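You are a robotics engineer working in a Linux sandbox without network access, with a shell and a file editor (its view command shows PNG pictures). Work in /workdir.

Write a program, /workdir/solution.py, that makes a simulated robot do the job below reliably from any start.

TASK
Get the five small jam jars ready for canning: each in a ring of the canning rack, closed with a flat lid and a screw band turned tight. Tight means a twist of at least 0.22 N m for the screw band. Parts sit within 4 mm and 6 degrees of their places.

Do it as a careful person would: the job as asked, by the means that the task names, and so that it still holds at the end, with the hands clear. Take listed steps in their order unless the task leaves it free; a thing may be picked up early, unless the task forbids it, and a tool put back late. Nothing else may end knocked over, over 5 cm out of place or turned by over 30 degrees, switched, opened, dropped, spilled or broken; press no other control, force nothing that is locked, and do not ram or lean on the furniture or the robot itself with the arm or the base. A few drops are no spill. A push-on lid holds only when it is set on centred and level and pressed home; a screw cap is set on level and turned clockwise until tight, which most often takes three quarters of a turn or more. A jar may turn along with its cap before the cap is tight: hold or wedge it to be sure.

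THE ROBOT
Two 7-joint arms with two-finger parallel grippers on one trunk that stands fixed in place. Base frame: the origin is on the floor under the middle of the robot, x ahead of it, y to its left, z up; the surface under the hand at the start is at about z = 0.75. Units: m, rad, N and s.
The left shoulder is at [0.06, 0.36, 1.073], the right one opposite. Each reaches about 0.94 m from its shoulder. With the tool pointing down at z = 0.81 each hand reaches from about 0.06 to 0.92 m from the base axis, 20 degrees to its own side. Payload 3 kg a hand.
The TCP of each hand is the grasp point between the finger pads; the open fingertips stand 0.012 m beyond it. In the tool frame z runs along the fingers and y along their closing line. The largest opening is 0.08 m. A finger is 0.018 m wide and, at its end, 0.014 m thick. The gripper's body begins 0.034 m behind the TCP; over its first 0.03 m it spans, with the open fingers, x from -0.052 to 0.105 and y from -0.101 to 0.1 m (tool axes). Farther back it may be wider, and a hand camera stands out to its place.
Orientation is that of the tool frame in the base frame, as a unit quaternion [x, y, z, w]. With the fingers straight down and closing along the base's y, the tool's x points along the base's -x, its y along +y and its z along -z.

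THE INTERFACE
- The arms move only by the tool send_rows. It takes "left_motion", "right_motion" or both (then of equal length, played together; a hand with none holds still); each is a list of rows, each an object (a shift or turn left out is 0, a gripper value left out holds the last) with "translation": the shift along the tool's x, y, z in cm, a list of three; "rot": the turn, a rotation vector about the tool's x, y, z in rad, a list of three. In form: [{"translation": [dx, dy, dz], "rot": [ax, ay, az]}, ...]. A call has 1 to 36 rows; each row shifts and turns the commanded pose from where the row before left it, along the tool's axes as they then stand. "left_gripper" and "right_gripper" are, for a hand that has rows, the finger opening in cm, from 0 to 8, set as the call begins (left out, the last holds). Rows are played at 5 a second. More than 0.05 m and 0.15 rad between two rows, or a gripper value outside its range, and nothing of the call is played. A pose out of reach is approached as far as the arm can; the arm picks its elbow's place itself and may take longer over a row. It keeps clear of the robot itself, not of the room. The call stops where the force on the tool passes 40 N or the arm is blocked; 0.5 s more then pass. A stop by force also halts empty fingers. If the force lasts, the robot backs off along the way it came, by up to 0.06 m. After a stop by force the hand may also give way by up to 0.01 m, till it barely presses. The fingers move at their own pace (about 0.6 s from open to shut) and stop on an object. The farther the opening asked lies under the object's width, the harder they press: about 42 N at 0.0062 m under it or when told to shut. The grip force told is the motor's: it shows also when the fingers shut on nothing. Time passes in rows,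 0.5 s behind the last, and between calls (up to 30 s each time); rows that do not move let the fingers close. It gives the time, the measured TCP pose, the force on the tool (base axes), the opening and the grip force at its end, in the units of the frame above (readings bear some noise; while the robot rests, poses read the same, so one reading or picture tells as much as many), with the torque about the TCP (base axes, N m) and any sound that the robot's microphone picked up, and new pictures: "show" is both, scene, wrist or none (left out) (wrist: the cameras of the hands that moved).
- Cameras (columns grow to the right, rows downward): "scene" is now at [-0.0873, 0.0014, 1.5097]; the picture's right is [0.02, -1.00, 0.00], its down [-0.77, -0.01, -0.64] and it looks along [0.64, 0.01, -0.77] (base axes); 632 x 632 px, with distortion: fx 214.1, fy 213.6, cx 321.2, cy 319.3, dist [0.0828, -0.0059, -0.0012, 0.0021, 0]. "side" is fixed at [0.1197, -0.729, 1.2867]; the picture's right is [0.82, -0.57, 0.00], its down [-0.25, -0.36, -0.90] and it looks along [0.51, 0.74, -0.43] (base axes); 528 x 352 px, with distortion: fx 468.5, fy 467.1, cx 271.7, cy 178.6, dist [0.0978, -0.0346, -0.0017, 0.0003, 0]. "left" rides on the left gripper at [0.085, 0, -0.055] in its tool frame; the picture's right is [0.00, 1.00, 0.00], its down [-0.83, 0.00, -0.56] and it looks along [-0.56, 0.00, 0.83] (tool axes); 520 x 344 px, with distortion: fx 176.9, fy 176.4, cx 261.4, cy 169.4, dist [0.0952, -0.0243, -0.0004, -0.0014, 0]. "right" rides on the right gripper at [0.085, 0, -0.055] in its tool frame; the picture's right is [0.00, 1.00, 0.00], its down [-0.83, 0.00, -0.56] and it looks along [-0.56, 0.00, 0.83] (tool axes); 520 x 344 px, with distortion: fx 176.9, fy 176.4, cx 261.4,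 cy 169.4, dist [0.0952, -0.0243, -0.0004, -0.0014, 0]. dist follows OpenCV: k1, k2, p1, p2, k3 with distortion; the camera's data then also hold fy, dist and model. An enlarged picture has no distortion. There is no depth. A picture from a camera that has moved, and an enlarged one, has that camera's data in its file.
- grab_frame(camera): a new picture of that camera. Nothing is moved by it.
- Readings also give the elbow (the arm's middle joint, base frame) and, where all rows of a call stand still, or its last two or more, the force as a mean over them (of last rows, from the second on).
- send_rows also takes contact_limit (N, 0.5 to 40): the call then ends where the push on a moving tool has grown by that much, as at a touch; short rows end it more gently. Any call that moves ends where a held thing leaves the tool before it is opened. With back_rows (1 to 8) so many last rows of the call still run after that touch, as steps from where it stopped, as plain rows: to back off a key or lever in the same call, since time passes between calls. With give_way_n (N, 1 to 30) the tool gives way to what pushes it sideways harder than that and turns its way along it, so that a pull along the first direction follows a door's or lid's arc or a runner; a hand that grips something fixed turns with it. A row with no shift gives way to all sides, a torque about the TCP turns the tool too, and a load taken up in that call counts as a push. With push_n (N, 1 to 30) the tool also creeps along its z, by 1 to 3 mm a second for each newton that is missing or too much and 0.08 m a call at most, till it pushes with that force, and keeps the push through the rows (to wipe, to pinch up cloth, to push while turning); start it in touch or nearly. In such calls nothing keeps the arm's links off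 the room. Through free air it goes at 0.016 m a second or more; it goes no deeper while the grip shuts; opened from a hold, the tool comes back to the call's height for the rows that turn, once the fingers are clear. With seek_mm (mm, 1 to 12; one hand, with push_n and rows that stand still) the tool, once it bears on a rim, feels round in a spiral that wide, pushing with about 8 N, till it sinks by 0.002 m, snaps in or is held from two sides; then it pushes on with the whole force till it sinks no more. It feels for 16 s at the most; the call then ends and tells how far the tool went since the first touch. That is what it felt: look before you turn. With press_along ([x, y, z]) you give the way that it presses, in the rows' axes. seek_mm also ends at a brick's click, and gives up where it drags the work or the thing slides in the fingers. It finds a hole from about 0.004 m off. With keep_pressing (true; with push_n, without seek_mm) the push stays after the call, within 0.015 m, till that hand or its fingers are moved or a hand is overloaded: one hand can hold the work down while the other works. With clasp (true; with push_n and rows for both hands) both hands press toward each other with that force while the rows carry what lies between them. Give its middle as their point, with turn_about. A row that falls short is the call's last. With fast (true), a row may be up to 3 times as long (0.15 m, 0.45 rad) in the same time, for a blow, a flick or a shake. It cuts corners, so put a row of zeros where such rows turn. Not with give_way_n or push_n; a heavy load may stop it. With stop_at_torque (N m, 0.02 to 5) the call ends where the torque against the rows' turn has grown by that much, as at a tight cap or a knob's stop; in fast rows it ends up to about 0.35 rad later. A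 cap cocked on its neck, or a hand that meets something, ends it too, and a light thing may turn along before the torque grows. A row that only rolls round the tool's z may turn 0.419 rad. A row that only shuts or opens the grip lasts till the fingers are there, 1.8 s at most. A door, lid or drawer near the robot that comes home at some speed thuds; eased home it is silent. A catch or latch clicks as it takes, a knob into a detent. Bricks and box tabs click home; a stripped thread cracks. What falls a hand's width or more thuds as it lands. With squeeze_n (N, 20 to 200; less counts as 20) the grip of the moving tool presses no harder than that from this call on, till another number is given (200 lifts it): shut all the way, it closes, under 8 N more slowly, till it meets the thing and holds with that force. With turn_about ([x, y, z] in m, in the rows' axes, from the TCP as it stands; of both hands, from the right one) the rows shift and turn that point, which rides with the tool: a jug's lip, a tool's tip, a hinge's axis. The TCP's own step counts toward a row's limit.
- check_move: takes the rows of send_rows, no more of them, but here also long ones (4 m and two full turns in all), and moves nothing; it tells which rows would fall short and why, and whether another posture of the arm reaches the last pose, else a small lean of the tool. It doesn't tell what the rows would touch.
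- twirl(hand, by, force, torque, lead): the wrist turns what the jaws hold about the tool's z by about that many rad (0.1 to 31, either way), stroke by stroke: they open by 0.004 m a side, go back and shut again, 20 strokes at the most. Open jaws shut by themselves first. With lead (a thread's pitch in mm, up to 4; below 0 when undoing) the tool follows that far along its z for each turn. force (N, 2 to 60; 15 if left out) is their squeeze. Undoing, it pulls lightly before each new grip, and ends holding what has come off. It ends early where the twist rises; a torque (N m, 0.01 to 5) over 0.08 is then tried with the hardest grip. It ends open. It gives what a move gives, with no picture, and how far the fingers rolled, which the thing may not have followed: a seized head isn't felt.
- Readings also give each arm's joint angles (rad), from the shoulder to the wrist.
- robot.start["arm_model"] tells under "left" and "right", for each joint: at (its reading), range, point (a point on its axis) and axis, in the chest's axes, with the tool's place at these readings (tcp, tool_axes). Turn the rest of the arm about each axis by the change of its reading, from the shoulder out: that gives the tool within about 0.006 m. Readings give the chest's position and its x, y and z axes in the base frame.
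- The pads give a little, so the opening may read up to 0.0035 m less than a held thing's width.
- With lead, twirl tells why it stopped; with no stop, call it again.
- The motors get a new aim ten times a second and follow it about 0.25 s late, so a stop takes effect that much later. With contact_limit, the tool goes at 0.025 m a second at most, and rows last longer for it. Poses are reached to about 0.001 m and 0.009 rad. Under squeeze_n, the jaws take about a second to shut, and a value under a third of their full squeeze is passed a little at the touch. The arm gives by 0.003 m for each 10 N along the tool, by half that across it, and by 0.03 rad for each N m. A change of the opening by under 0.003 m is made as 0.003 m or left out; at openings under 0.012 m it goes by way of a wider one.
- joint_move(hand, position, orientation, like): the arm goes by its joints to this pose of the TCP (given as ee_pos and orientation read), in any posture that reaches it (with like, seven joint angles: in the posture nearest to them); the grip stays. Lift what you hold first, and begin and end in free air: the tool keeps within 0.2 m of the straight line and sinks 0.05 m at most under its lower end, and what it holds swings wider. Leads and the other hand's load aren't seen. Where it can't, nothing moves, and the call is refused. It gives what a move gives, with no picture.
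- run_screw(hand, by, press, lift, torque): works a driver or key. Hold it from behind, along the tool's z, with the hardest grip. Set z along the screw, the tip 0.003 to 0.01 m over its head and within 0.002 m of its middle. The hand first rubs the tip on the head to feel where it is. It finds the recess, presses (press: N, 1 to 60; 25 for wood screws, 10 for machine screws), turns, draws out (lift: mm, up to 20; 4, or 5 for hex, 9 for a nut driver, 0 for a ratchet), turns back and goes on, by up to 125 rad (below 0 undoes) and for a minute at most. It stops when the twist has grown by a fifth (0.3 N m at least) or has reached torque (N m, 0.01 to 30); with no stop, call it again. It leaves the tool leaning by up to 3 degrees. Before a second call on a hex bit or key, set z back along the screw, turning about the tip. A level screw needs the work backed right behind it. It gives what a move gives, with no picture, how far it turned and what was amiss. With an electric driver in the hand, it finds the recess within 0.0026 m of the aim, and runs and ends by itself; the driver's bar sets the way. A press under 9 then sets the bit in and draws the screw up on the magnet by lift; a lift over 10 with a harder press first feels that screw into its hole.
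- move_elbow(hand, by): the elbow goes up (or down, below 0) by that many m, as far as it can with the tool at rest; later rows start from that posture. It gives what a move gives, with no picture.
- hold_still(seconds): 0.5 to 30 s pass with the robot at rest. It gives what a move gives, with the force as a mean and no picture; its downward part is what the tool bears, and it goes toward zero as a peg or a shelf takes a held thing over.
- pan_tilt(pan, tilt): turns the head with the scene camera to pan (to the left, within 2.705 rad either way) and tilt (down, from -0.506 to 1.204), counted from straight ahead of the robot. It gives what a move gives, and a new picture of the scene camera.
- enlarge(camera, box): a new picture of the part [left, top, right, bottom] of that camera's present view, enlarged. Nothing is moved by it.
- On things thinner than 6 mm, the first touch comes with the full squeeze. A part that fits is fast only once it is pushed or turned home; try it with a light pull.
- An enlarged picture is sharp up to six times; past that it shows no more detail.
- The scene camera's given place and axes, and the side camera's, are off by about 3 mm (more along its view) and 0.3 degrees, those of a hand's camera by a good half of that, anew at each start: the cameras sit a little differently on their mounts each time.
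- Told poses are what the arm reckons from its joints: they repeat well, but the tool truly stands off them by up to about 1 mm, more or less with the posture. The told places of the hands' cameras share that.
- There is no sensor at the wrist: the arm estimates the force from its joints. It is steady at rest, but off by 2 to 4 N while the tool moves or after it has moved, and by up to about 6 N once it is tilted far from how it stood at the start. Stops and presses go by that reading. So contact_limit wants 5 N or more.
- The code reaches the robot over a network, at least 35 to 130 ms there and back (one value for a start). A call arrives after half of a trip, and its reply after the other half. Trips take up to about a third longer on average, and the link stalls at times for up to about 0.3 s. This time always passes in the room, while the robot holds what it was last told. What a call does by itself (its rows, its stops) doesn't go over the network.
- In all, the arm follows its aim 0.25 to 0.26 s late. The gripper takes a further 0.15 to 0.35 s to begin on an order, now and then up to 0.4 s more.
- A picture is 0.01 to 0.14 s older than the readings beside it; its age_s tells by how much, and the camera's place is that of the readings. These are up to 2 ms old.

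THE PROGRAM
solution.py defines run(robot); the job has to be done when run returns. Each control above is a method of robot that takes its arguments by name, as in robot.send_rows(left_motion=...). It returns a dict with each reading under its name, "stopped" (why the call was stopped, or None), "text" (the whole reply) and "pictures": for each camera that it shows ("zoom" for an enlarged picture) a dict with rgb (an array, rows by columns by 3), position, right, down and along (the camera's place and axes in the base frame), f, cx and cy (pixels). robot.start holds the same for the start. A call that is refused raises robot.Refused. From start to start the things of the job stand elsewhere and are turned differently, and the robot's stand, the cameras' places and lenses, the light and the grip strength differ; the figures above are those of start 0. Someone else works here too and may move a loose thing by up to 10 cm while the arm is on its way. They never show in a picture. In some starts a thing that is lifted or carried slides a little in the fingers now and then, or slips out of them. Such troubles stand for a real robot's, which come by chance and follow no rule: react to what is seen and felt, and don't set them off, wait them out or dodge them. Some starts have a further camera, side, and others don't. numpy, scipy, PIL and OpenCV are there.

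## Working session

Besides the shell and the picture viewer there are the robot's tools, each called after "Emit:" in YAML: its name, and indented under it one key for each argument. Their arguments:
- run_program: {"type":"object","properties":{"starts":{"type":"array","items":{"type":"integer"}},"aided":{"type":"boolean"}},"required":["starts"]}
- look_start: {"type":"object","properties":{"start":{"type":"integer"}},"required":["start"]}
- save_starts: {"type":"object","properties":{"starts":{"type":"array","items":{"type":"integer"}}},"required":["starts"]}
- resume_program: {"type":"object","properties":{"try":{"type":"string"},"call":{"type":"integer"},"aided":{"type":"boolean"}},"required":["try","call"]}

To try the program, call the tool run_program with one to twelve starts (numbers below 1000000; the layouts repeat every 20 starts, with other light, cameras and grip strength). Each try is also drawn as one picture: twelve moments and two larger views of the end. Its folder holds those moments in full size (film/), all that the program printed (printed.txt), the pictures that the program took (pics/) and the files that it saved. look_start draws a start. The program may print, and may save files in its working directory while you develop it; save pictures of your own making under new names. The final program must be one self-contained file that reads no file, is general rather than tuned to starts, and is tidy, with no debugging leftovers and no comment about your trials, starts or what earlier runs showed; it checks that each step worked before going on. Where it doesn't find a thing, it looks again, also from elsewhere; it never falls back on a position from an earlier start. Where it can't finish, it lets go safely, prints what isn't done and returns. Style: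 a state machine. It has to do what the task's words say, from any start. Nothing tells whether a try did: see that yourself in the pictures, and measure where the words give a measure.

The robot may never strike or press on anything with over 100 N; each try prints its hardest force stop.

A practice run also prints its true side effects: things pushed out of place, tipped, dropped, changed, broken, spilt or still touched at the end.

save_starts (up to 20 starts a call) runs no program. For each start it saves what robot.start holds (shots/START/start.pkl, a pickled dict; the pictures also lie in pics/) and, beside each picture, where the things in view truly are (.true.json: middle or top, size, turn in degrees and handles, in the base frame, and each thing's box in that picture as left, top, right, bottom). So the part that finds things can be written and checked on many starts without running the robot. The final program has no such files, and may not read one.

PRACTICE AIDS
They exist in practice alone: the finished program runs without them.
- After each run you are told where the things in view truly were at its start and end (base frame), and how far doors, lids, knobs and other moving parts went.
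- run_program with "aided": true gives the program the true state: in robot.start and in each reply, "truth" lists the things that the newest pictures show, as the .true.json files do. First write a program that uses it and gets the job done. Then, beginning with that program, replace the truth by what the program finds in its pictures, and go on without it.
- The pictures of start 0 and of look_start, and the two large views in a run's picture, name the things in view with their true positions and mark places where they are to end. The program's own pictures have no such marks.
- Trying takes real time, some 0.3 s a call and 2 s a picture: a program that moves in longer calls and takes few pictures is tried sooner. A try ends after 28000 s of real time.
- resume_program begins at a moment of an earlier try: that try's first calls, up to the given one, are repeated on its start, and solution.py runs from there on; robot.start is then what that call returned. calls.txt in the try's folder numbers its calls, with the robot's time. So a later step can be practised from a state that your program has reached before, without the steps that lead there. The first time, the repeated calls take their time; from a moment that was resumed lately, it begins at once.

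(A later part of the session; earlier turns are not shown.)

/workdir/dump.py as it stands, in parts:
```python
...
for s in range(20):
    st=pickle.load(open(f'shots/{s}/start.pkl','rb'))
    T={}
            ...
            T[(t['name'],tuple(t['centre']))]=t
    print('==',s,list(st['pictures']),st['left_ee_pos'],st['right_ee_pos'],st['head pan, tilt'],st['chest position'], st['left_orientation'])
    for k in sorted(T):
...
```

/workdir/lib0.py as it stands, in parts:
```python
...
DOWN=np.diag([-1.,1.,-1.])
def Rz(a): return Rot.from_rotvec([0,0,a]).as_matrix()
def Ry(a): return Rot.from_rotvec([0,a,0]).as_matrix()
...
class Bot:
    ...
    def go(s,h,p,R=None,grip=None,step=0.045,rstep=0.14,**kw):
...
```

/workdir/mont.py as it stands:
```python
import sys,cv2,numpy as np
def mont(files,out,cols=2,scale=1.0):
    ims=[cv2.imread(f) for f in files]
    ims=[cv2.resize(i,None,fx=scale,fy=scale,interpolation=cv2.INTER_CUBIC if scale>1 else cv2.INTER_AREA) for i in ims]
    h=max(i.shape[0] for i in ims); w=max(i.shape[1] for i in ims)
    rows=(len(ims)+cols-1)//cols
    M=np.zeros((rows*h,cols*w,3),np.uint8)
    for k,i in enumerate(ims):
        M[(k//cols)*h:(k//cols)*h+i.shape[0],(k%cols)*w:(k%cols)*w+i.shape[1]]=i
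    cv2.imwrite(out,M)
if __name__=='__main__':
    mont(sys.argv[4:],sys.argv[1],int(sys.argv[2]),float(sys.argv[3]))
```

```bash
cd /workdir; cat > kin.py <<'E'
import numpy as np
from scipy.spatial.transform import Rotation as Rot
def rodr(ax,a):
    K=np.array([[0,-ax[2],ax[1]],[ax[2],0,-ax[0]],[-ax[1],ax[0],0]])
    return np.eye(3)+np.sin(a)*K+(1-np.cos(a))*K@K
class Kin:
    def __init__(s,start,h):
        m=start['arm_model'][h]; c=np.array(start['chest position'])
        s.q0=np.array(m['at']); s.lo,s.hi=np.array(m['range']).T
        s.pt=np.array(m['point'])+c; s.ax=np.array(m['axis']); s.ax/=np.linalg.norm(s.ax,axis=1)[:,None]
        s.tcp=np.array(m['tcp'])+c; s.R0=Rot.from_matrix(np.array(m['tool_axes']).T).as_matrix()
    def fk(s,q):
        R=np.eye(3);t=np.zeros(3);P=[];A=[]
        for i in range(7):
            p=R@s.pt[i]+t;a=R@s.ax[i];P.append(p);A.append(a)
            Q=rodr(a,q[i]-s.q0[i]);R=Q@R;t=Q@(t-p)+p
        return R@s.tcp+t,R@s.R0,np.array(P),np.array(A)
    def ik(s,p,R,q,n=100,ref=None):
        q=np.array(q,float)
        for k in range(n):
            x,Q,P,A=s.fk(q)
            e=np.r_[p-x,0.3*Rot.from_matrix(R@Q.T).as_rotvec()]
            J=np.vstack([np.cross(A,x-P).T,0.3*A.T])
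            Ji=J.T@np.linalg.inv(J@J.T+1e-4*np.eye(6))
            dq=Ji@e
            if ref is not None and k<n-15: dq+=(np.eye(7)-Ji@J)@(0.2*(ref-q))
            dq*=min(1,0.3/(abs(dq).max()+1e-9))
            q=np.clip(q+dq,s.lo,s.hi)
        return q,np.linalg.norm(e)
E
cat > t1.py <<'E'
import pickle,numpy as np
from kin import *
from lib0 import *
np.set_printoptions(precision=3,suppress=True,linewidth=150)
st=pickle.load(open('shots/5/start.pkl','rb'))
K=Kin(st,'left')
mid=(K.lo+K.hi)/2
for W in [(0.40,0.0),(0.42,-0.1),(0.42,0.1)]:
  for az in (-45,-70,-90,-110,-135):
    for th in (80,90):
        R=Rz(np.radians(az))@Ry(-np.radians(th))@DOWN
        q=K.q0; p0,R0,_,_=K.fk(q); p=np.array([*W,0.865])
        rv=Rot.from_matrix(R0.T@R).as_rotvec()
        for u in np.linspace(0,1,12): q,e=K.ik(p0+u*(p-p0),R0@Rot.from_rotvec(rv*u).as_matrix(),q,8)
        q,e=K.ik(p,R,q,40)
        P=K.fk(q)[2]
        print(W,az,th,q,'err %.4f'%e,'marg %.2f'%np.minimum(q-K.lo,K.hi-q).min(),'elbow',P[3],'wrist',P[5])
# table edges from scene pics
import cv2
def ray(c,uv):
    K_=np.array([[c['f'],0,c['cx']],[0,c['fy'],c['cy']],[0,0,1]])
    x,y=cv2.undistortPoints(np.array([[uv]],float),K_,c['dist'])[0,0]
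    return c['along']+x*c['right']+y*c['down']
ims=[]
for s in (0,4,8,13,17,9):
    c=pickle.load(open(f'shots/{s}/start.pkl','rb'))['pictures']['scene']
    X,Y=np.meshgrid(np.arange(1.1,0.1,-0.004),np.arange(0.9,-0.9,-0.004),indexing='ij')
    P=np.stack([X,Y,X*0+0.75],-1).reshape(-1,3)-c['position']
    Pc=np.stack([P@c['right'],P@c['down'],P@c['along']],-1)
    K_=np.array([[c['f'],0,c['cx']],[0,c['fy'],c['cy']],[0,0,1]])
    uv=cv2.projectPoints(Pc,np.zeros(3),np.zeros(3),K_,c['dist'])[0].reshape(*X.shape,2).astype(np.float32)
    im=cv2.remap(c['rgb'],uv[...,0],uv[...,1],cv2.INTER_CUBIC)[...,::-1].copy()
    for x in np.arange(0.2,1.1,0.1): cv2.putText(im,'-%.1f'%x,(0,int((1.1-x)/0.004)+3),0,0.35,(0,255,0))
    for y in np.arange(-0.8,0.9,0.2): cv2.putText(im,'|%.1f'%y,(int((0.9-y)/0.004)-2,245),0,0.35,(0,255,0))
    ims.append(im)
cv2.imwrite('v/a.png',np.vstack([np.hstack(ims[:3]),np.hstack(ims[3:])]))
E
python3 t1.py
```

```text
(0.4, 0.0) -45 80 [-0.696  1.728  0.939  2.885 -0.396 -0.576 -1.632] err 0.3378 marg 0.00 elbow [0.336 0.504 0.975] wrist [0.15  0.162 0.927]
(0.4, 0.0) -45 90 [-0.52   1.343  0.7    2.979 -0.578 -0.576 -1.188] err 0.4474 marg 0.00 elbow [0.366 0.474 1.083] wrist [0.125 0.229 0.893]
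(0.4, 0.0) -70 80 [ 0.338  0.318  0.251  2.645  2.475  1.2   -3.087] err 0.0000 marg 0.39 elbow [0.218 0.283 1.348] wrist [0.331 0.176 0.987]
(0.4, 0.0) -70 90 [ 0.32   0.425  0.213  2.645  2.432  1.453 -3.156] err 0.0000 marg 0.39 elbow [0.248 0.279 1.328] wrist [0.33  0.195 0.953]
(0.4, 0.0) -90 80 [ 0.228  0.382  0.254  2.524  1.972  1.207 -2.95 ] err 0.0000 marg 0.51 elbow [0.242 0.296 1.337] wrist [0.383 0.189 0.986]
(0.4, 0.0) -90 90 [ 0.207  0.484  0.218  2.5    1.954  1.414 -3.025] err 0.0000 marg 0.54 elbow [0.27  0.298 1.315] wrist [0.39  0.207 0.952]
(0.4, 0.0) -110 80 [ 0.148  0.476  0.282  2.358  1.521  1.268 -2.808] err 0.0000 marg 0.68 elbow [0.27  0.306 1.318] wrist [0.438 0.188 0.983]
(0.4, 0.0) -110 90 [ 0.13   0.574  0.253  2.314  1.53   1.44  -2.871] err 0.0000 marg 0.72 elbow [0.294 0.308 1.295] wrist [0.449 0.203 0.95 ]
(0.4, 0.0) -135 80 [ 0.086  0.631  0.352  2.097  1.031  1.42  -2.65 ] err 0.0000 marg 0.94 elbow [0.306 0.31  1.282] wrist [0.505 0.164 0.977]
(0.4, 0.0) -135 90 [ 0.07   0.731  0.338  2.035  1.063  1.563 -2.682] err 0.0000 marg 0.97 elbow [0.326 0.314 1.256] wrist [0.519 0.174 0.944]
(0.42, -0.1) -45 80 [ 2.17   1.615 -1.077  2.511  0.322 -0.576  1.386] err 0.2231 marg 0.00 elbow [-0.057  0.06   1.02 ] wrist [0.307 0.135 0.893]
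(0.42, -0.1) -45 90 [ 2.277  1.728 -1.064  2.404  0.582 -0.576  1.563] err 0.1559 marg 0.00 elbow [-0.084  0.08   0.984] wrist [0.291 0.089 0.866]
(0.42, -0.1) -70 80 [ 0.426  0.459  0.344  2.385  2.623  1.043 -3.116] err 0.0000 marg 0.24 elbow [0.239 0.248 1.322] wrist [0.353 0.077 0.988]
(0.42, -0.1) -70 90 [ 0.413  0.537  0.318  2.404  2.594  1.297 -3.164] err 0.0000 marg 0.27 elbow [0.259 0.244 1.305] wrist [0.351 0.095 0.953]
(0.42, -0.1) -90 80 [ 0.247  0.532  0.433  2.286  2.083  1.02  -2.937] err 0.0000 marg 0.71 elbow [0.27  0.271 1.307] wrist [0.402 0.089 0.986]
(0.42, -0.1) -90 90 [ 0.246  0.608  0.384  2.28   2.083  1.238 -3.004] err 0.0000 marg 0.64 elbow [0.289 0.271 1.289] wrist [0.408 0.107 0.952]
(0.42, -0.1) -110 80 [ 0.177  0.625  0.451  2.141  1.581  1.094 -2.728] err 0.0000 marg 0.90 elbow [0.295 0.281 1.286] wrist [0.452 0.091 0.98 ]
(0.42, -0.1) -110 90 [ 0.176  0.705  0.409  2.108  1.616  1.277 -2.796] err 0.0000 marg 0.85 elbow [0.313 0.282 1.265] wrist [0.463 0.105 0.948]
(0.42, -0.1) -135 80 [ 0.145  0.793  0.479  1.871  1.044  1.305 -2.508] err 0.0000 marg 0.93 elbow [0.328 0.282 1.243] wrist [0.519 0.072 0.971]
(0.42, -0.1) -135 90 [ 0.141  0.881  0.457  1.812  1.103  1.45  -2.55 ] err 0.0000 marg 0.85 elbow [0.343 0.283 1.217] wrist [0.532 0.081 0.938]
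(0.42, 0.1) -45 80 [ 0.482  0.215  0.03   2.852  2.862  1.322 -3.127] err 0.0009 marg 0.00 elbow [0.19  0.289 1.364] wrist [0.286 0.232 0.988]
(0.42, 0.1) -45 90 [ 0.478  0.35   0.003  2.859  2.836  1.635 -3.163] err 0.0000 marg 0.03 elbow [0.225 0.274 1.342] wrist [0.275 0.248 0.953]
(0.42, 0.1) -70 80 [ 0.197  0.27   0.089  2.731  2.178  1.295 -3.038] err 0.0000 marg 0.31 elbow [0.219 0.321 1.356] wrist [0.347 0.274 0.987]
(0.42, 0.1) -70 90 [ 0.166  0.393  0.055  2.71   2.136  1.532 -3.12 ] err 0.0000 marg 0.33 elbow [0.254 0.323 1.333] wrist [0.347 0.294 0.953]
(0.42, 0.1) -90 80 [ 0.106  0.347  0.097  2.578  1.719  1.326 -2.927] err 0.0000 marg 0.46 elbow [0.243 0.332 1.342] wrist [0.401 0.289 0.986]
(0.42, 0.1) -90 90 [ 0.076  0.46   0.072  2.537  1.705  1.519 -3.001] err 0.0000 marg 0.50 elbow [0.273 0.338 1.32 ] wrist [0.408 0.307 0.952]
(0.42, 0.1) -110 80 [ 0.03   0.445  0.15   2.391  1.322  1.4   -2.821] err 0.0000 marg 0.65 elbow [0.269 0.341 1.323] wrist [0.459 0.288 0.983]
(0.42, 0.1) -110 90 [ 0.005  0.552  0.134  2.336  1.33   1.563 -2.875] err 0.0000 marg 0.70 elbow [0.295 0.348 1.299] wrist [0.469 0.303 0.95 ]
(0.42, 0.1) -135 80 [-0.028  0.594  0.251  2.128  0.893  1.548 -2.71 ] err 0.0000 marg 0.91 elbow [0.304 0.346 1.29 ] wrist [0.528 0.26  0.98 ]
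(0.42, 0.1) -135 90 [-0.05   0.7    0.247  2.058  0.918  1.689 -2.729] err 0.0000 marg 0.92 elbow [0.326 0.353 1.263] wrist [0.541 0.271 0.946]
```

View /workdir/v/a.png

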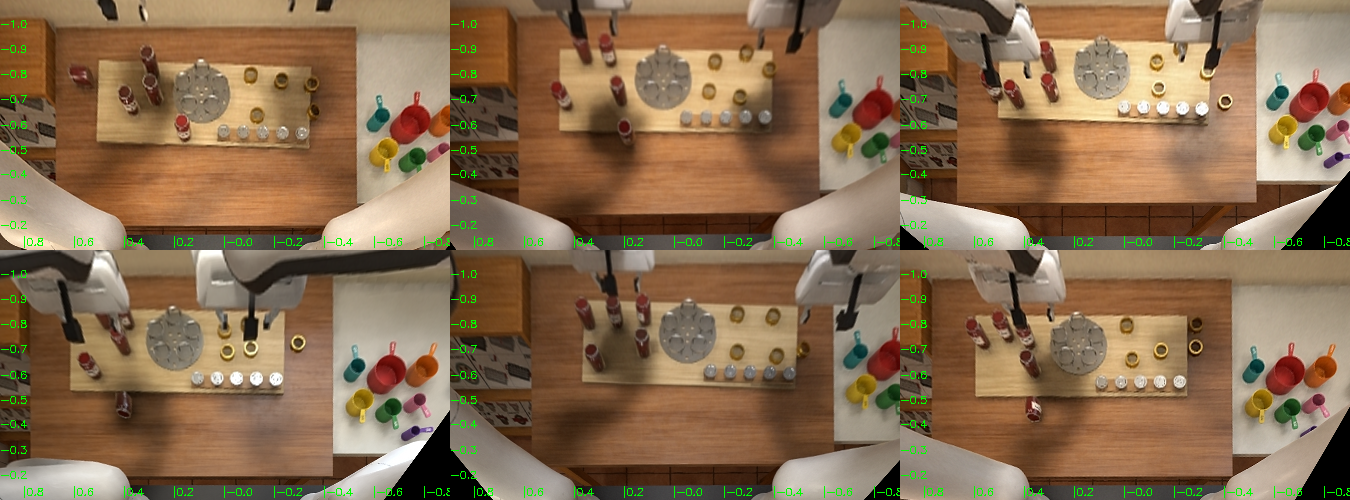

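```bash
cd /workdir; tail -1 runs/006*/calls.txt; cat lib0.py > solution.py
cat >> solution.py <<'E'
def run(robot):
    b=Bot(robot)
    def show(h,tag=''):
        L=b.last; R=Rot.from_quat(L[h+'_orientation']).as_matrix()
        tr=[(t['yaw']) for t in L.get('truth',[]) if abs(t['centre'][0]-0.4)<0.04]
        print(tag,L[h+'_ee_pos'],'yaw %.1f'%np.degrees(np.arctan2(-R[1,0],-R[0,0])),'F',L[h+'_contact_force'],'T',L[h+'_torque'][2],'LT',L['left_torque'][2],'w',L[h+'_gripper_width'],L[h+'_gripper_force'],L['stopped'] or '',tr,[l for l in L['text'].split('\n') if 'sound' in l or 'hear' in l] or '')
    def rows(h,rr,tag='',**kw):
        b.last=robot.send_rows(**{h+'_motion':rr},**kw); show(h,tag)
    Z={'translation':[0,0,0]}
    h='right'; W=[0.402,0.003]
    rows(h,[{'translation':[0,0,-0.55]}],'unload')
    rows(h,[Z]*3,'open',right_gripper=7,squeeze_n=200)
    b.go(h,[*W,0.84],None)
    rows(h,[{'rot':[0,0,-0.4]}]*8,'back')
    R=Rz(np.radians(125))@DOWN
    b.go(h,[*W,0.84],R)
    b.go(h,[*W,0.826],R)
    RL=Rz(np.radians(-95))@Ry(-np.radians(85))@DOWN
    pL=np.array([*W,0.75+0.085+0.027])
    b.go('left',[0.42,0.2,0.95],DOWN)
    b.go('left',pL-RL[:,2]*0.08+[0,0,0.02],RL,grip=8,squeeze_n=200); print(b.last['left_joint angles'])
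    b.go('left',pL-RL[:,2]*0.08,RL)
    rows(h,[Z],'shut',right_gripper=0)
    b.go(h,[*W,0.826+0.085],R)
    robot.grab_frame(camera='left')
    b.go('left',pL,RL,step=0.02)
    rows('left',[Z],'lshut',left_gripper=0)
    robot.grab_frame(camera='left')
    robot.grab_frame(camera='side')
    robot.grab_frame(camera='right')
    for i in range(22):
        rows(h,[{'rot':[0,0,0.02]}]*3,'turn')
E
```

```text
129 164.2 s enlarge
```

Emit:
resume_program:
  try: "006_start5"
  call: 129
  aided: true

```text
start 5: the program ran to its end; ended at 213 s after 39 calls; force stops 0; side effects: jam jar3 is still touched; jam band4 is still touched; picture: runs/007_start5/film.png
truly, at the start (base frame, m): canning rack middle [0.693, 0.004, 0.774], turned -89.0 degrees; small jam jar middle [0.775, 0.172, 0.799], turned 1.0 degrees; flat lid middle [0.538, -0.09, 0.781], turned -89.0 degrees; small jam jar middle [0.756, 0.276, 0.799], turned 161.0 degrees; flat lid middle [0.539, -0.165, 0.781], turned -89.0 degrees; small jam jar middle [0.51, 0.265, 0.799], turned 22.0 degrees; flat lid middle [0.54, -0.24, 0.781], turned -89.0 degrees; small jam jar middle [0.624, 0.17, 0.799], turned 154.0 degrees; flat lid middle [0.541, -0.315, 0.781], turned -89.0 degrees; small jam jar middle [0.632, 0.385, 0.799], turned -147.0 degrees; flat lid middle [0.542, -0.39, 0.781], turned -89.0 degrees; screw band middle [0.771, -0.185, 0.769], turned -89.0 degrees; screw band middle [0.785, -0.288, 0.769], turned 97.0 degrees; screw band middle [0.644, -0.465, 0.757], turned 154.0 degrees; screw band middle [0.646, -0.201, 0.769], turned 32.0 degrees; screw band middle [0.696, -0.375, 0.769], turned -8.0 degrees
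truly, at the end (base frame, m): canning rack middle [0.693, 0.004, 0.774], turned -89.0 degrees; small jam jar middle [0.775, 0.172, 0.799], turned 1.0 degrees; flat lid middle [0.538, -0.09, 0.781], turned -89.0 degrees; small jam jar middle [0.756, 0.276, 0.799], turned 161.0 degrees; flat lid middle [0.539, -0.165, 0.781], turned -89.0 degrees; small jam jar middle [0.399, 0.003, 0.875], turned -39.0 degrees; flat lid middle [0.396, -0.005, 0.911], turned -152.0 degrees; small jam jar middle [0.624, 0.17, 0.799], turned 154.0 degrees; flat lid middle [0.541, -0.315, 0.781], turned -89.0 degrees; small jam jar middle [0.632, 0.385, 0.799], turned -147.0 degrees; flat lid middle [0.542, -0.39, 0.781], turned -89.0 degrees; screw band middle [0.771, -0.185, 0.769], turned -89.0 degrees; screw band middle [0.785, -0.288, 0.769], turned 97.0 degrees; screw band middle [0.644, -0.465, 0.757], turned 154.0 degrees; screw band middle [0.396, -0.003, 0.908], turned -128.0 degrees; screw band middle [0.696, -0.375, 0.769], turned -8.0 degrees
w 122.4 F [-0.4, 0.7, -1.8] T 0.19 LT -0.65 w 0.0541 20.4  [-30.0, -142.0, -118.0] 
turn [0.4009, 0.005, 0.9127] yaw 118.5 F [1.9, -1.3, -2.4] T 0.14 LT -0.7 w 0.0538 20.0  [-30.0, -142.0, -119.0] 
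turn [0.401, 0.0053, 0.9126] yaw 116.0 F [0.0, -0.2, -1.0] T 0.4 LT -0.96 w 0.0538 19.4  [-31.0, -143.0, -119.0] 
turn [0.4009, 0.0051, 0.9124] yaw 112.2 F [-0.3, -0.2, -1.4] T 0.58 LT -1.02 w 0.0538 20.6  [-32.0, -144.0, -121.0] 
turn [0.4004, 0.0056, 0.9126] yaw 108.3 F [-0.2, -0.4, -2.2] T 0.43 LT -0.88 w 0.0544 21.1  [-32.0, -145.0, -121.0] 
turn [0.4005, 0.0057, 0.9127] yaw 104.7 F [-1.2, -0.9, -1.7] T 0.3 LT -0.78 w 0.0544 20.7  [-32.0, -145.0, -121.0] 
turn [0.4007, 0.0052, 0.9123] yaw 101.6 F [-0.4, -0.6, -0.1] T 0.29 LT -0.71 w 0.0544 21.3  [-32.0, -145.0, -121.0] 
turn [0.4007, 0.0052, 0.9124] yaw 97.4 F [-0.3, -0.1, -0.4] T 0.18 LT -0.55 w 0.0541 20.4  [-32.0, -144.0, -121.0] 
turn [0.4007, 0.0053, 0.9125] yaw 94.3 F [-0.2, 1.5, -0.3] T 0.3 LT -0.53 w 0.0538 19.9  [-32.0, -144.0, -121.0] 
turn [0.4009, 0.0052, 0.9125] yaw 91.5 F [0.6, -1.6, -1.2] T 0.5 LT -0.87 w 0.0538 19.6  [-33.0, -145.0, -122.0] 
turn [0.4008, 0.0051, 0.9124] yaw 87.7 F [0.7, 0.0, -2.0] T 0.46 LT -0.84 w 0.0538 20.5  [-34.0, -146.0, -122.0] 
turn [0.4012, 0.0054, 0.9126] yaw 84.0 F [-0.4, -0.9, -2.2] T 0.39 LT -0.77 w 0.0541 21.3  [-34.0, -146.0, -123.0] 
turn [0.4012, 0.0051, 0.9127] yaw 80.8 F [-0.1, 1.6, -0.7] T 0.38 LT -0.91 w 0.0544 20.7  [-34.0, -147.0, -123.0] 
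turn [0.401, 0.005, 0.9128] yaw 77.2 F [3.8, -0.1, -0.7] T 0.31 LT -0.76 w 0.0544 20.7  [-34.0, -147.0, -123.0] 
turn [0.4011, 0.0043, 0.9129] yaw 73.5 F [4.7, -1.9, -1.3] T 0.18 LT -0.68 w 0.0541 20.6  [-34.0, -146.0, -123.0] 
turn [0.4013, 0.0048, 0.9127] yaw 69.9 F [2.8, -1.5, -0.6] T 0.26 LT -0.73 w 0.0538 19.3  [-34.0, -146.0, -123.0] 
turn [0.4012, 0.0047, 0.9127] yaw 67.3 F [2.1, -0.9, 0.1] T 0.54 LT -0.93 w 0.0534 19.4  [-35.0, -147.0, -124.0] 
turn [0.4019, 0.0045, 0.9125] yaw 63.5 F [2.8, -2.3, -0.9] T 0.59 LT -0.96 w 0.0538 19.7  [-37.0, -149.0, -126.0] 
turn [0.4018, 0.0041, 0.9127] yaw 60.3 F [2.8, -0.1, -1.8] T 0.57 LT -1.05 w 0.0538 19.7  [-38.0, -151.0, -128.0] 
turn [0.4022, 0.0046, 0.9123] yaw 56.7 F [4.4, -2.3, -2.2] T 0.64 LT -0.81 w 0.0538 20.8  [-39.0, -152.0, -128.0] 
turn [0.4023, 0.0047, 0.9124] yaw 53.0 F [6.4, -2.0, -3.0] T 0.71 LT -0.84 w 0.0541 20.5  [-39.0, -152.0, -129.0] 
turn [0.4035, 0.0048, 0.9126] yaw 49.6 F [7.9, -0.4, -2.9] T 0.42 LT -0.66 w 0.0534 19.4  [-39.0, -152.0, -129.0]
```

```bash
cd /workdir; d=$(ls -d runs/* | tail -1); cut -c1-250 $d/printed.txt | head -24; python3 mont.py v/a.png 2 1.0 $(ls $d/pics/*.png | tail -n 4)
```

```text
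unload [0.4023, 0.0021, 0.8182] yaw -86.6 F [2.0, -1.2, 3.1] T 0.01 LT -0.08 w 0.0538 20.9  [-32.0, -144.0, -120.0] 
open [0.4014, 0.0022, 0.8174] yaw -86.6 F [0.2, -1.0, 0.2] T 0.05 LT -0.08 w 0.0694 0.1  [-32.0, -144.0, -120.0] 
go right [0.402 0.003 0.84 ] err mm [-1.  -0.4 -0.7] deg [0.16 0.   0.08] F [-0.5, -0.5, -0.4] T [0.08, -0.11, -0.05] w 0.0694 0.1 t 167.6 None
back [0.4019, 0.0032, 0.8398] yaw 97.3 F [0.8, -0.3, 1.2] T 0.01 LT -0.1 w 0.0694 0.1  [-32.0, -144.0, -120.0] 
go right [0.402 0.003 0.84 ] err mm [-0.2 -0.9  0. ] deg [ 0.1  -0.05 -0.44] F [-0.5, -0.1, 0.1] T [0.17, -0.1, 0.19] w 0.0694 0.1 t 171.3 None
go right [0.402 0.003 0.826] err mm [0.  0.7 0. ] deg [ 0.1  -0.05 -0.28] F [-0.7, -0.9, -0.1] T [0.19, -0.21, 0.07] w 0.0694 0.1 t 172.2 None
go left [0.42 0.2  0.95] err mm [-0.3 -0.3  0. ] deg [0.23 0.   0.11] F [0.7, 2.2, 1.0] T [-0.47, 0.21, -0.06] w 0.0797 0.0 t 173.4 None
go left [0.4089 0.0824 0.889 ] err mm [2.9 4.  1. ] deg [ 0.08 -0.57  0.79] F [2.3, 6.0, -0.6] T [-0.32, 0.11, 0.02] w 0.0797 0.2 t 177.4 None
[1.162, 0.534, -0.92, 2.587, 1.885, 1.824, -2.838]
go left [0.4089 0.0824 0.869 ] err mm [-2.3 -2.2  0.3] deg [-0.59 -0.16  0.  ] F [1.2, 3.7, 2.1] T [-0.27, -0.02, -0.18] w 0.0794 0.0 t 178.2 None
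shut [0.4025, 0.0011, 0.8244] yaw 124.2 F [-0.1, -5.7, 0.4] T -0.37 LT -0.2 w 0.0541 21.0  [-31.0, -144.0, -120.0] 
go right [0.402 0.003 0.911] err mm [-0.6  2.1  0.3] deg [-0.01 -0.51  0.59] F [-0.4, 0.8, -1.7] T [0.05, -0.16, -0.23] w 0.0541 21.3 t 181.0 None
go left [0.402 0.003 0.862] err mm [-0.5  0.   0.1] deg [-0.    0.06 -0.22] F [2.7, -1.0, -1.9] T [-0.5, 0.27, -0.51] w 0.0797 0.0 t 182.6 None
lshut [0.4012, 0.0028, 0.862] yaw -95.2 F [1.5, -1.2, -2.4] T -0.47 LT -0.47 w 0.056 20.7  [-30.0, -142.0, -118.0] 
turn [0.4011, 0.0053, 0.9123] yaw 122.4 F [-0.4, 0.7, -1.8] T 0.19 LT -0.65 w 0.0541 20.4  [-30.0, -142.0, -118.0] 
turn [0.4009, 0.005, 0.9127] yaw 118.5 F [1.9, -1.3, -2.4] T 0.14 LT -0.7 w 0.0538 20.0  [-30.0, -142.0, -119.0] 
turn [0.401, 0.0053, 0.9126] yaw 116.0 F [0.0, -0.2, -1.0] T 0.4 LT -0.96 w 0.0538 19.4  [-31.0, -143.0, -119.0] 
turn [0.4009, 0.0051, 0.9124] yaw 112.2 F [-0.3, -0.2, -1.4] T 0.58 LT -1.02 w 0.0538 20.6  [-32.0, -144.0, -121.0] 
turn [0.4004, 0.0056, 0.9126] yaw 108.3 F [-0.2, -0.4, -2.2] T 0.43 LT -0.88 w 0.0544 21.1  [-32.0, -145.0, -121.0] 
turn [0.4005, 0.0057, 0.9127] yaw 104.7 F [-1.2, -0.9, -1.7] T 0.3 LT -0.78 w 0.0544 20.7  [-32.0, -145.0, -121.0] 
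turn [0.4007, 0.0052, 0.9123] yaw 101.6 F [-0.4, -0.6, -0.1] T 0.29 LT -0.71 w 0.0544 21.3  [-32.0, -145.0, -121.0] 
turn [0.4007, 0.0052, 0.9124] yaw 97.4 F [-0.3, -0.1, -0.4] T 0.18 LT -0.55 w 0.0541 20.4  [-32.0, -144.0, -121.0] 
turn [0.4007, 0.0053, 0.9125] yaw 94.3 F [-0.2, 1.5, -0.3] T 0.3 LT -0.53 w 0.0538 19.9  [-32.0, -144.0, -121.0] 
turn [0.4009, 0.0052, 0.9125] yaw 91.5 F [0.6, -1.6, -1.2] T 0.5 LT -0.87 w 0.0538 19.6  [-33.0, -145.0, -122.0] 
```

View /workdir/v/a.png

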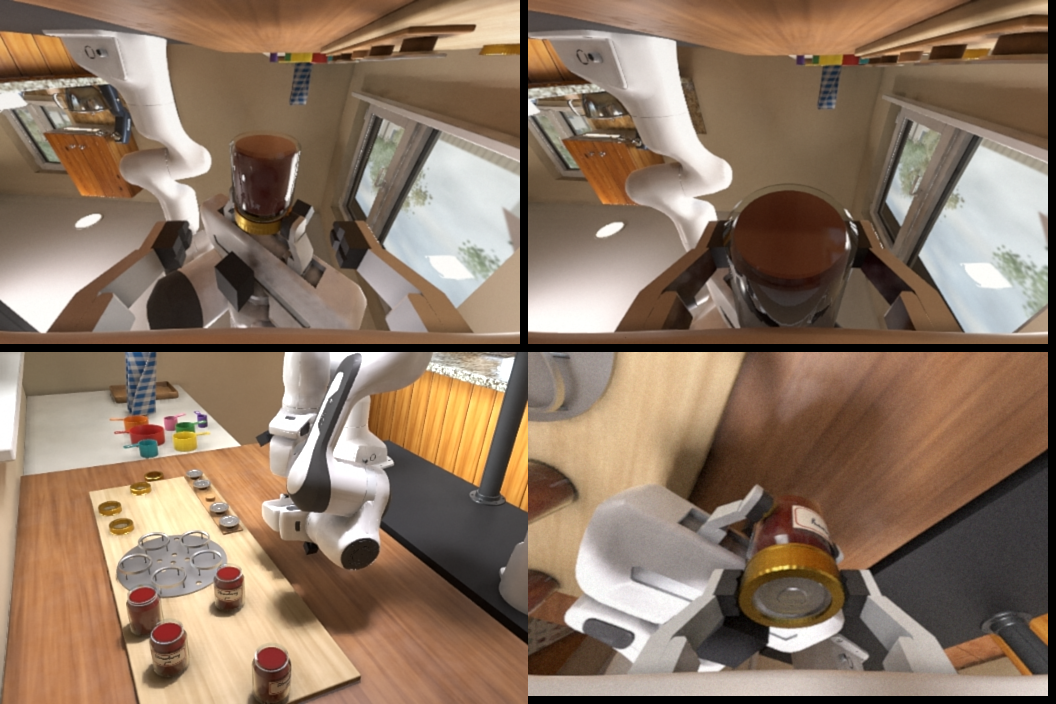

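```bash
cd /workdir; cat > t2.py <<'E'
import pickle,numpy as np,cv2
from scipy.spatial.transform import Rotation as Rot
np.set_printoptions(precision=2,suppress=True,linewidth=150)
ims=[]
for s in range(20):
    st=pickle.load(open(f'shots/{s}/start.pkl','rb'))
    for h in('left','right'):
        c=st['pictures'][h]; R=Rot.from_quat(st[h+'_orientation']).as_matrix()
        o=R.T@(c['position']-st[h+'_ee_pos'])*1000
        if s<8: print(s,h,o,R.T@c['right']*57.3,np.degrees(np.arctan2(-(R.T@c['along'])[0],(R.T@c['along'])[2])).round(2),c['f'],c['fy'],c['cx'],c['cy'],c['rgb'].shape,c['dist'],st[h+'_gripper_width'])
        if h=='left' and s<12: ims.append(cv2.resize(c['rgb'][195:285,140:380,::-1],None,fx=2,fy=2,interpolation=cv2.INTER_CUBIC))
    print(s,{k:(v['rgb'].shape[:2],v['f']) for k,v in st['pictures'].items()},st['pictures']['scene']['position']) if s%3==0 else 0
cv2.imwrite('v/a.png',np.vstack([np.hstack(ims[i:i+3]) for i in range(0,12,3)]))
E
python3 t2.py
```

```text
0 left [ 84.6   0.6 -54.6] [-0.11 57.3   0.02] 34.17 176.9 176.4 261.4 169.4 (344, 520, 3) [ 0.1  -0.02 -0.   -0.    0.  ] 0.0799
0 right [ 85.8   0.5 -54.8] [-0.14 57.3   0.02] 34.22 176.9 176.4 261.4 169.4 (344, 520, 3) [ 0.1  -0.02 -0.   -0.    0.  ] 0.0799
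0 {'scene': ((632, 632), 214.1), 'right': ((344, 520), 176.9), 'left': ((344, 520), 176.9), 'side': ((352, 528), 468.5)} [-0.09  0.    1.51]
1 left [ 85.5   -0.43 -54.7 ] [-0.05 57.3  -0.08] 34.17 176.9 176.4 261.4 169.4 (344, 520, 3) [ 0.1  -0.02 -0.   -0.    0.  ] 0.0801
1 right [ 84.8  -0.3 -55. ] [ 0.02 57.3  -0.06] 34.15 176.9 176.4 261.4 169.4 (344, 520, 3) [ 0.1  -0.02 -0.   -0.    0.  ] 0.0801
2 left [ 84.8  -0.5 -54.9] [ 0.03 57.3  -0.1 ] 34.14 176.9 176.4 261.4 169.4 (344, 520, 3) [ 0.1  -0.02 -0.   -0.    0.  ] 0.08
2 right [ 84.7   -0.27 -54.8 ] [ 0.06 57.3  -0.07] 34.16 176.9 176.4 261.4 169.4 (344, 520, 3) [ 0.1  -0.02 -0.   -0.    0.  ] 0.08
3 left [ 85.79  -0.63 -54.57] [-0.14 57.3   0.07] 34.15 176.9 176.4 261.4 169.4 (344, 520, 3) [ 0.1  -0.02 -0.   -0.    0.  ] 0.08
3 right [ 84.9   -0.67 -54.8 ] [-0.02 57.3   0.11] 34.18 176.9 176.4 261.4 169.4 (344, 520, 3) [ 0.1  -0.02 -0.   -0.    0.  ] 0.08
3 {'scene': ((632, 632), 249.3), 'right': ((344, 520), 176.9), 'left': ((344, 520), 176.9), 'side': ((352, 528), 468.5)} [-0.08  0.01  1.53]
4 left [ 84.6    0.67 -54.6 ] [-0.03 57.3   0.07] 34.26 176.9 176.4 261.4 169.4 (344, 520, 3) [ 0.1  -0.02 -0.   -0.    0.  ] 0.0801
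4 right [ 85.1   0.4 -54.8] [ 0.06 57.3   0.05] 34.2 176.9 176.4 261.4 169.4 (344, 520, 3) [ 0.1  -0.02 -0.   -0.    0.  ] 0.0801
5 left [ 84.8  -1.  -54.8] [ 0.03 57.3   0.03] 34.21 176.9 176.4 261.4 169.4 (344, 520, 3) [ 0.1  -0.02 -0.   -0.    0.  ] 0.08
5 right [ 84.3   -0.03 -54.9 ] [-0.02 57.3   0.04] 34.2 176.9 176.4 261.4 169.4 (344, 520, 3) [ 0.1  -0.02 -0.   -0.    0.  ] 0.08
6 left [ 86.2    0.07 -54.4 ] [-0.03 57.3   0.03] 34.28 176.9 176.4 261.4 169.4 (344, 520, 3) [ 0.1  -0.02 -0.   -0.    0.  ] 0.0801
6 right [ 85.91  -0.33 -54.83] [ 0.03 57.3   0.02] 34.33 176.9 176.4 261.4 169.4 (344, 520, 3) [ 0.1  -0.02 -0.   -0.    0.  ] 0.0801
6 {'scene': ((632, 632), 224.1), 'right': ((344, 520), 176.9), 'left': ((344, 520), 176.9), 'side': ((352, 528), 468.5)} [-0.09 -0.01  1.51]
7 left [ 85.8   -0.54 -54.6 ] [-0.04 57.3  -0.01] 34.17 176.9 176.4 261.4 169.4 (344, 520, 3) [ 0.1  -0.02 -0.   -0.    0.  ] 0.0799
7 right [ 85.31  -0.84 -54.93] [-0.03 57.3   0.  ] 34.21 176.9 176.4 261.4 169.4 (344, 520, 3) [ 0.1  -0.02 -0.   -0.    0.  ] 0.0799
9 {'scene': ((632, 632), 243.6), 'right': ((344, 520), 176.9), 'left': ((344, 520), 176.9), 'side': ((352, 528), 468.5)} [-0.09  0.01  1.51]
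12 {'scene': ((632, 632), 307.2), 'right': ((344, 520), 176.9), 'left': ((344, 520), 176.9), 'side': ((352, 528), 468.5)} [-0.09 -0.    1.51]
15 {'scene': ((632, 632), 224.1), 'right': ((344, 520), 176.9), 'left': ((344, 520), 176.9), 'side': ((352, 528), 468.5)} [-0.09  0.    1.5 ]
18 {'scene': ((632, 632), 232.5), 'right': ((344, 520), 176.9), 'left': ((344, 520), 176.9), 'side': ((352, 528), 449.5)} [-0.08  0.02  1.52]
```

View /workdir/v/a.png

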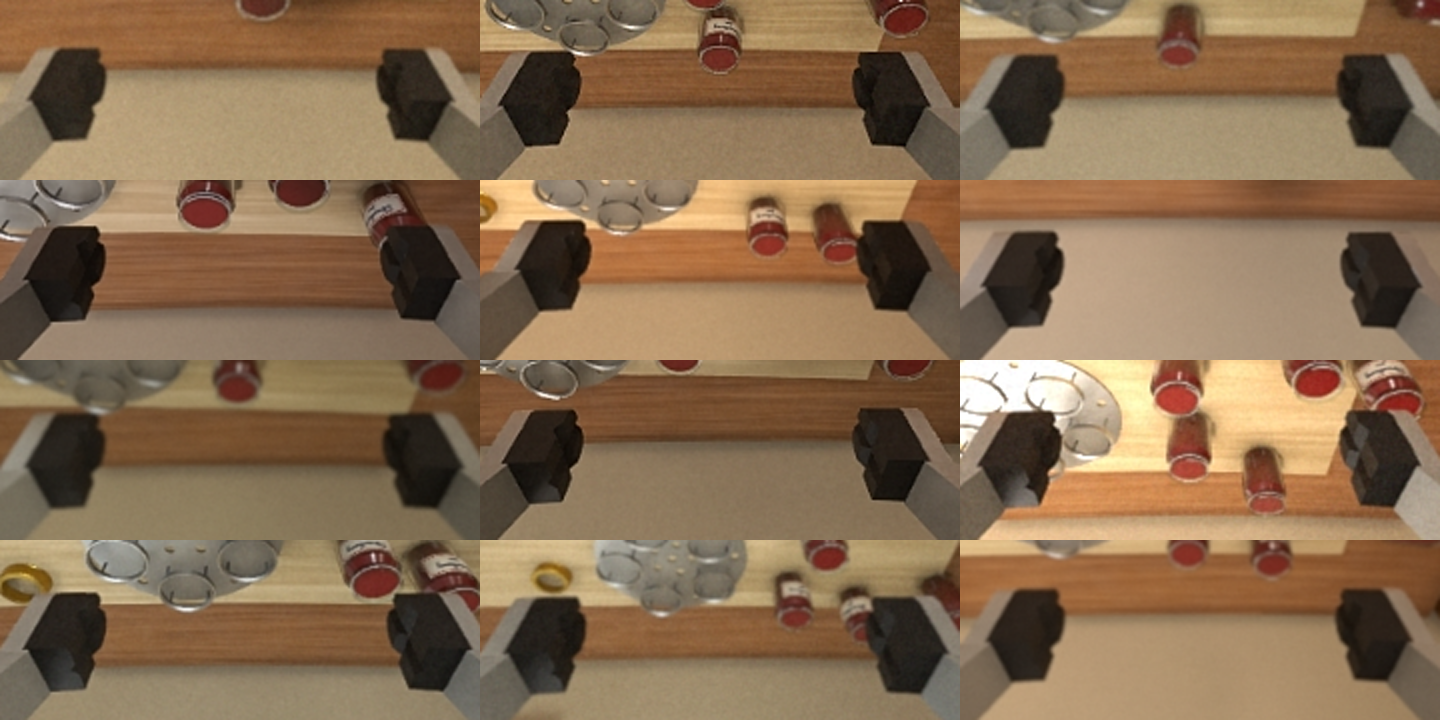

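```bash
cd /workdir; df -h . | tail -1; cat > collect.py <<'E'
import numpy as np, json, time
from scipy.spatial.transform import Rotation as Rot
DOWN=np.diag([-1.,1.,-1.]); CAM=np.array([0.085,0,-0.055]); AX=np.array([-0.562,0,0.827])
SH={'left':np.array([0.06,0.36,1.073]),'right':np.array([0.06,-0.36,1.073])}
def rv(v): return Rot.from_rotvec(v).as_matrix()
def Rz(a): return rv([0,0,np.radians(a)])
def Ry(a): return rv([0,np.radians(a),0])
def reach(h,p,R):
    z=R[:,2]; v=p-0.207*z-SH[h]; a=v@z
    return np.hypot(a,np.linalg.norm(v-a*z)-0.088)
def rows(p0,R0,p1,R1,n):
    r=Rot.from_matrix(R0.T@R1).as_rotvec(); out=[];R=R0
    for i in range(n):
        out.append({'translation':(R.T@(p1-p0)/n*100).tolist(),'rot':(r/n).tolist()}); R=R@rv(r/n)
    return out
def run(robot):
    S={'L':robot.start}; meta=[]; rng=np.random.default_rng(int(robot.start['left_ee_pos'][0]*1e4))
    T=robot.start['truth']
    def pose(h): return np.array(S['L'][h+'_ee_pos']),Rot.from_quat(S['L'][h+'_orientation']).as_matrix()
    def go(**tg):
        n=1
        for h,(p,R) in tg.items():
            p0,R0=pose(h); n=max(n,int(np.linalg.norm(p-p0)/0.048)+1,int(Rot.from_matrix(R0.T@R).magnitude()/0.145)+1)
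        S['L']=robot.send_rows(**{h+'_motion':rows(*pose(h),np.array(p),R,n) for h,(p,R) in tg.items()})
        for h,(p,R) in tg.items():
            e=np.linalg.norm(pose(h)[0]-p)
            if e>0.004: print('short',h,p,round(e,4),reach(h,p,R),S['L'][h+'_joint angles'])
    def pic(cam,box,tag,target=None):
        r=robot.enlarge(camera=cam,box=[int(b) for b in box])
        meta.append(dict(cam=cam,tag=tag,target=target,box=[int(b) for b in box],read={k:v for k,v in S['L'].items() if k.startswith(cam)},truth=r.get('truth')))
    def look(h,t,dist,yaw,tag,half,lift=0):
        c=np.array(t['centre']); d=c-SH[h]; az=np.degrees(np.arctan2(d[1],d[0]))
        for tilt in range(0,50,5):
            R=Rz(az)@Ry(-tilt)@Rz(yaw)@DOWN
            p=c-R@(CAM+AX*dist)
            p[2]=max(p[2],lift)
            if reach(h,p,R)<0.70: break
        go(**{h:(p,R)})
        pic(h,[261-1.5*half,169-half,261+1.5*half,169+half],tag,t)
    t0=time.time()
    for h in SH: pic(h,[150,190,372,300],'pads')
    R=Ry(10)@DOWN
    for yl,yr in((0.18,-0.34),(0.42,-0.10)):
        go(left=(np.array([0.55,yl,1.2])-R@CAM,R),right=(np.array([0.55,yr,1.2])-R@CAM,R))
        for h in SH: pic(h,[96,0,426,220],'survey')
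    park=dict(left=(np.array([0.32,0.58,1.0]),DOWN),right=(np.array([0.32,-0.58,1.0]),DOWN))
    go(**park)
    for pan in (0.4,-0.3):
        r=robot.pan_tilt(pan=pan,tilt=0.8); c=r['pictures']['scene']; w=c['f']*0.42
        pic('scene',[c['cx']-w,c['cy']-w,c['cx']+w,c['cy']+w],'head')
    for h in SH: pic(h,[150,190,372,300],'pads')
    S['L']=robot.send_rows(left_motion=[{}],right_motion=[{}],left_gripper=0,right_gripper=0)
    print('grip',S['L']['left_gripper_force'],S['L']['right_gripper_force'])
    S['L']=robot.send_rows(left_motion=[{}],right_motion=[{}],left_gripper=8,right_gripper=8)
    for t in T:
        if 'jar' in t['name']:
            look('left',t,0.22,0,'jar',55,0.90)
            if t['tilt']>0 or rng.random()<0.3: look('left',t,0.17,rng.uniform(-70,70),'jar',65,0.885)
    rack=[t for t in T if 'rack' in t['name']][0]
    look('left',rack,0.27,0,'rack',95,0.90)
    go(left=park['left'])
    look('right',rack,0.27,rng.uniform(-40,40),'rack',95,0.90)
    for t in T:
        if 'band' in t['name'] and (t['tilt']>0 or rng.random()<0.5): look('right',t,0.15,rng.uniform(-50,50),'band',60,0.84)
    for t in [t for t in T if 'lid' in t['name']][::3]: look('right',t,0.14,rng.uniform(-90,90),'lid',60,0.85)
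    json.dump(dict(meta=meta,truth=T),open('meta.json','w'))
    print('real',round(time.time()-t0),'sim',S['L']['time_s'],len(meta))
E
cp collect.py solution.py
```

```text
/dev/vda        252G  1.5G   80G   2% /
```

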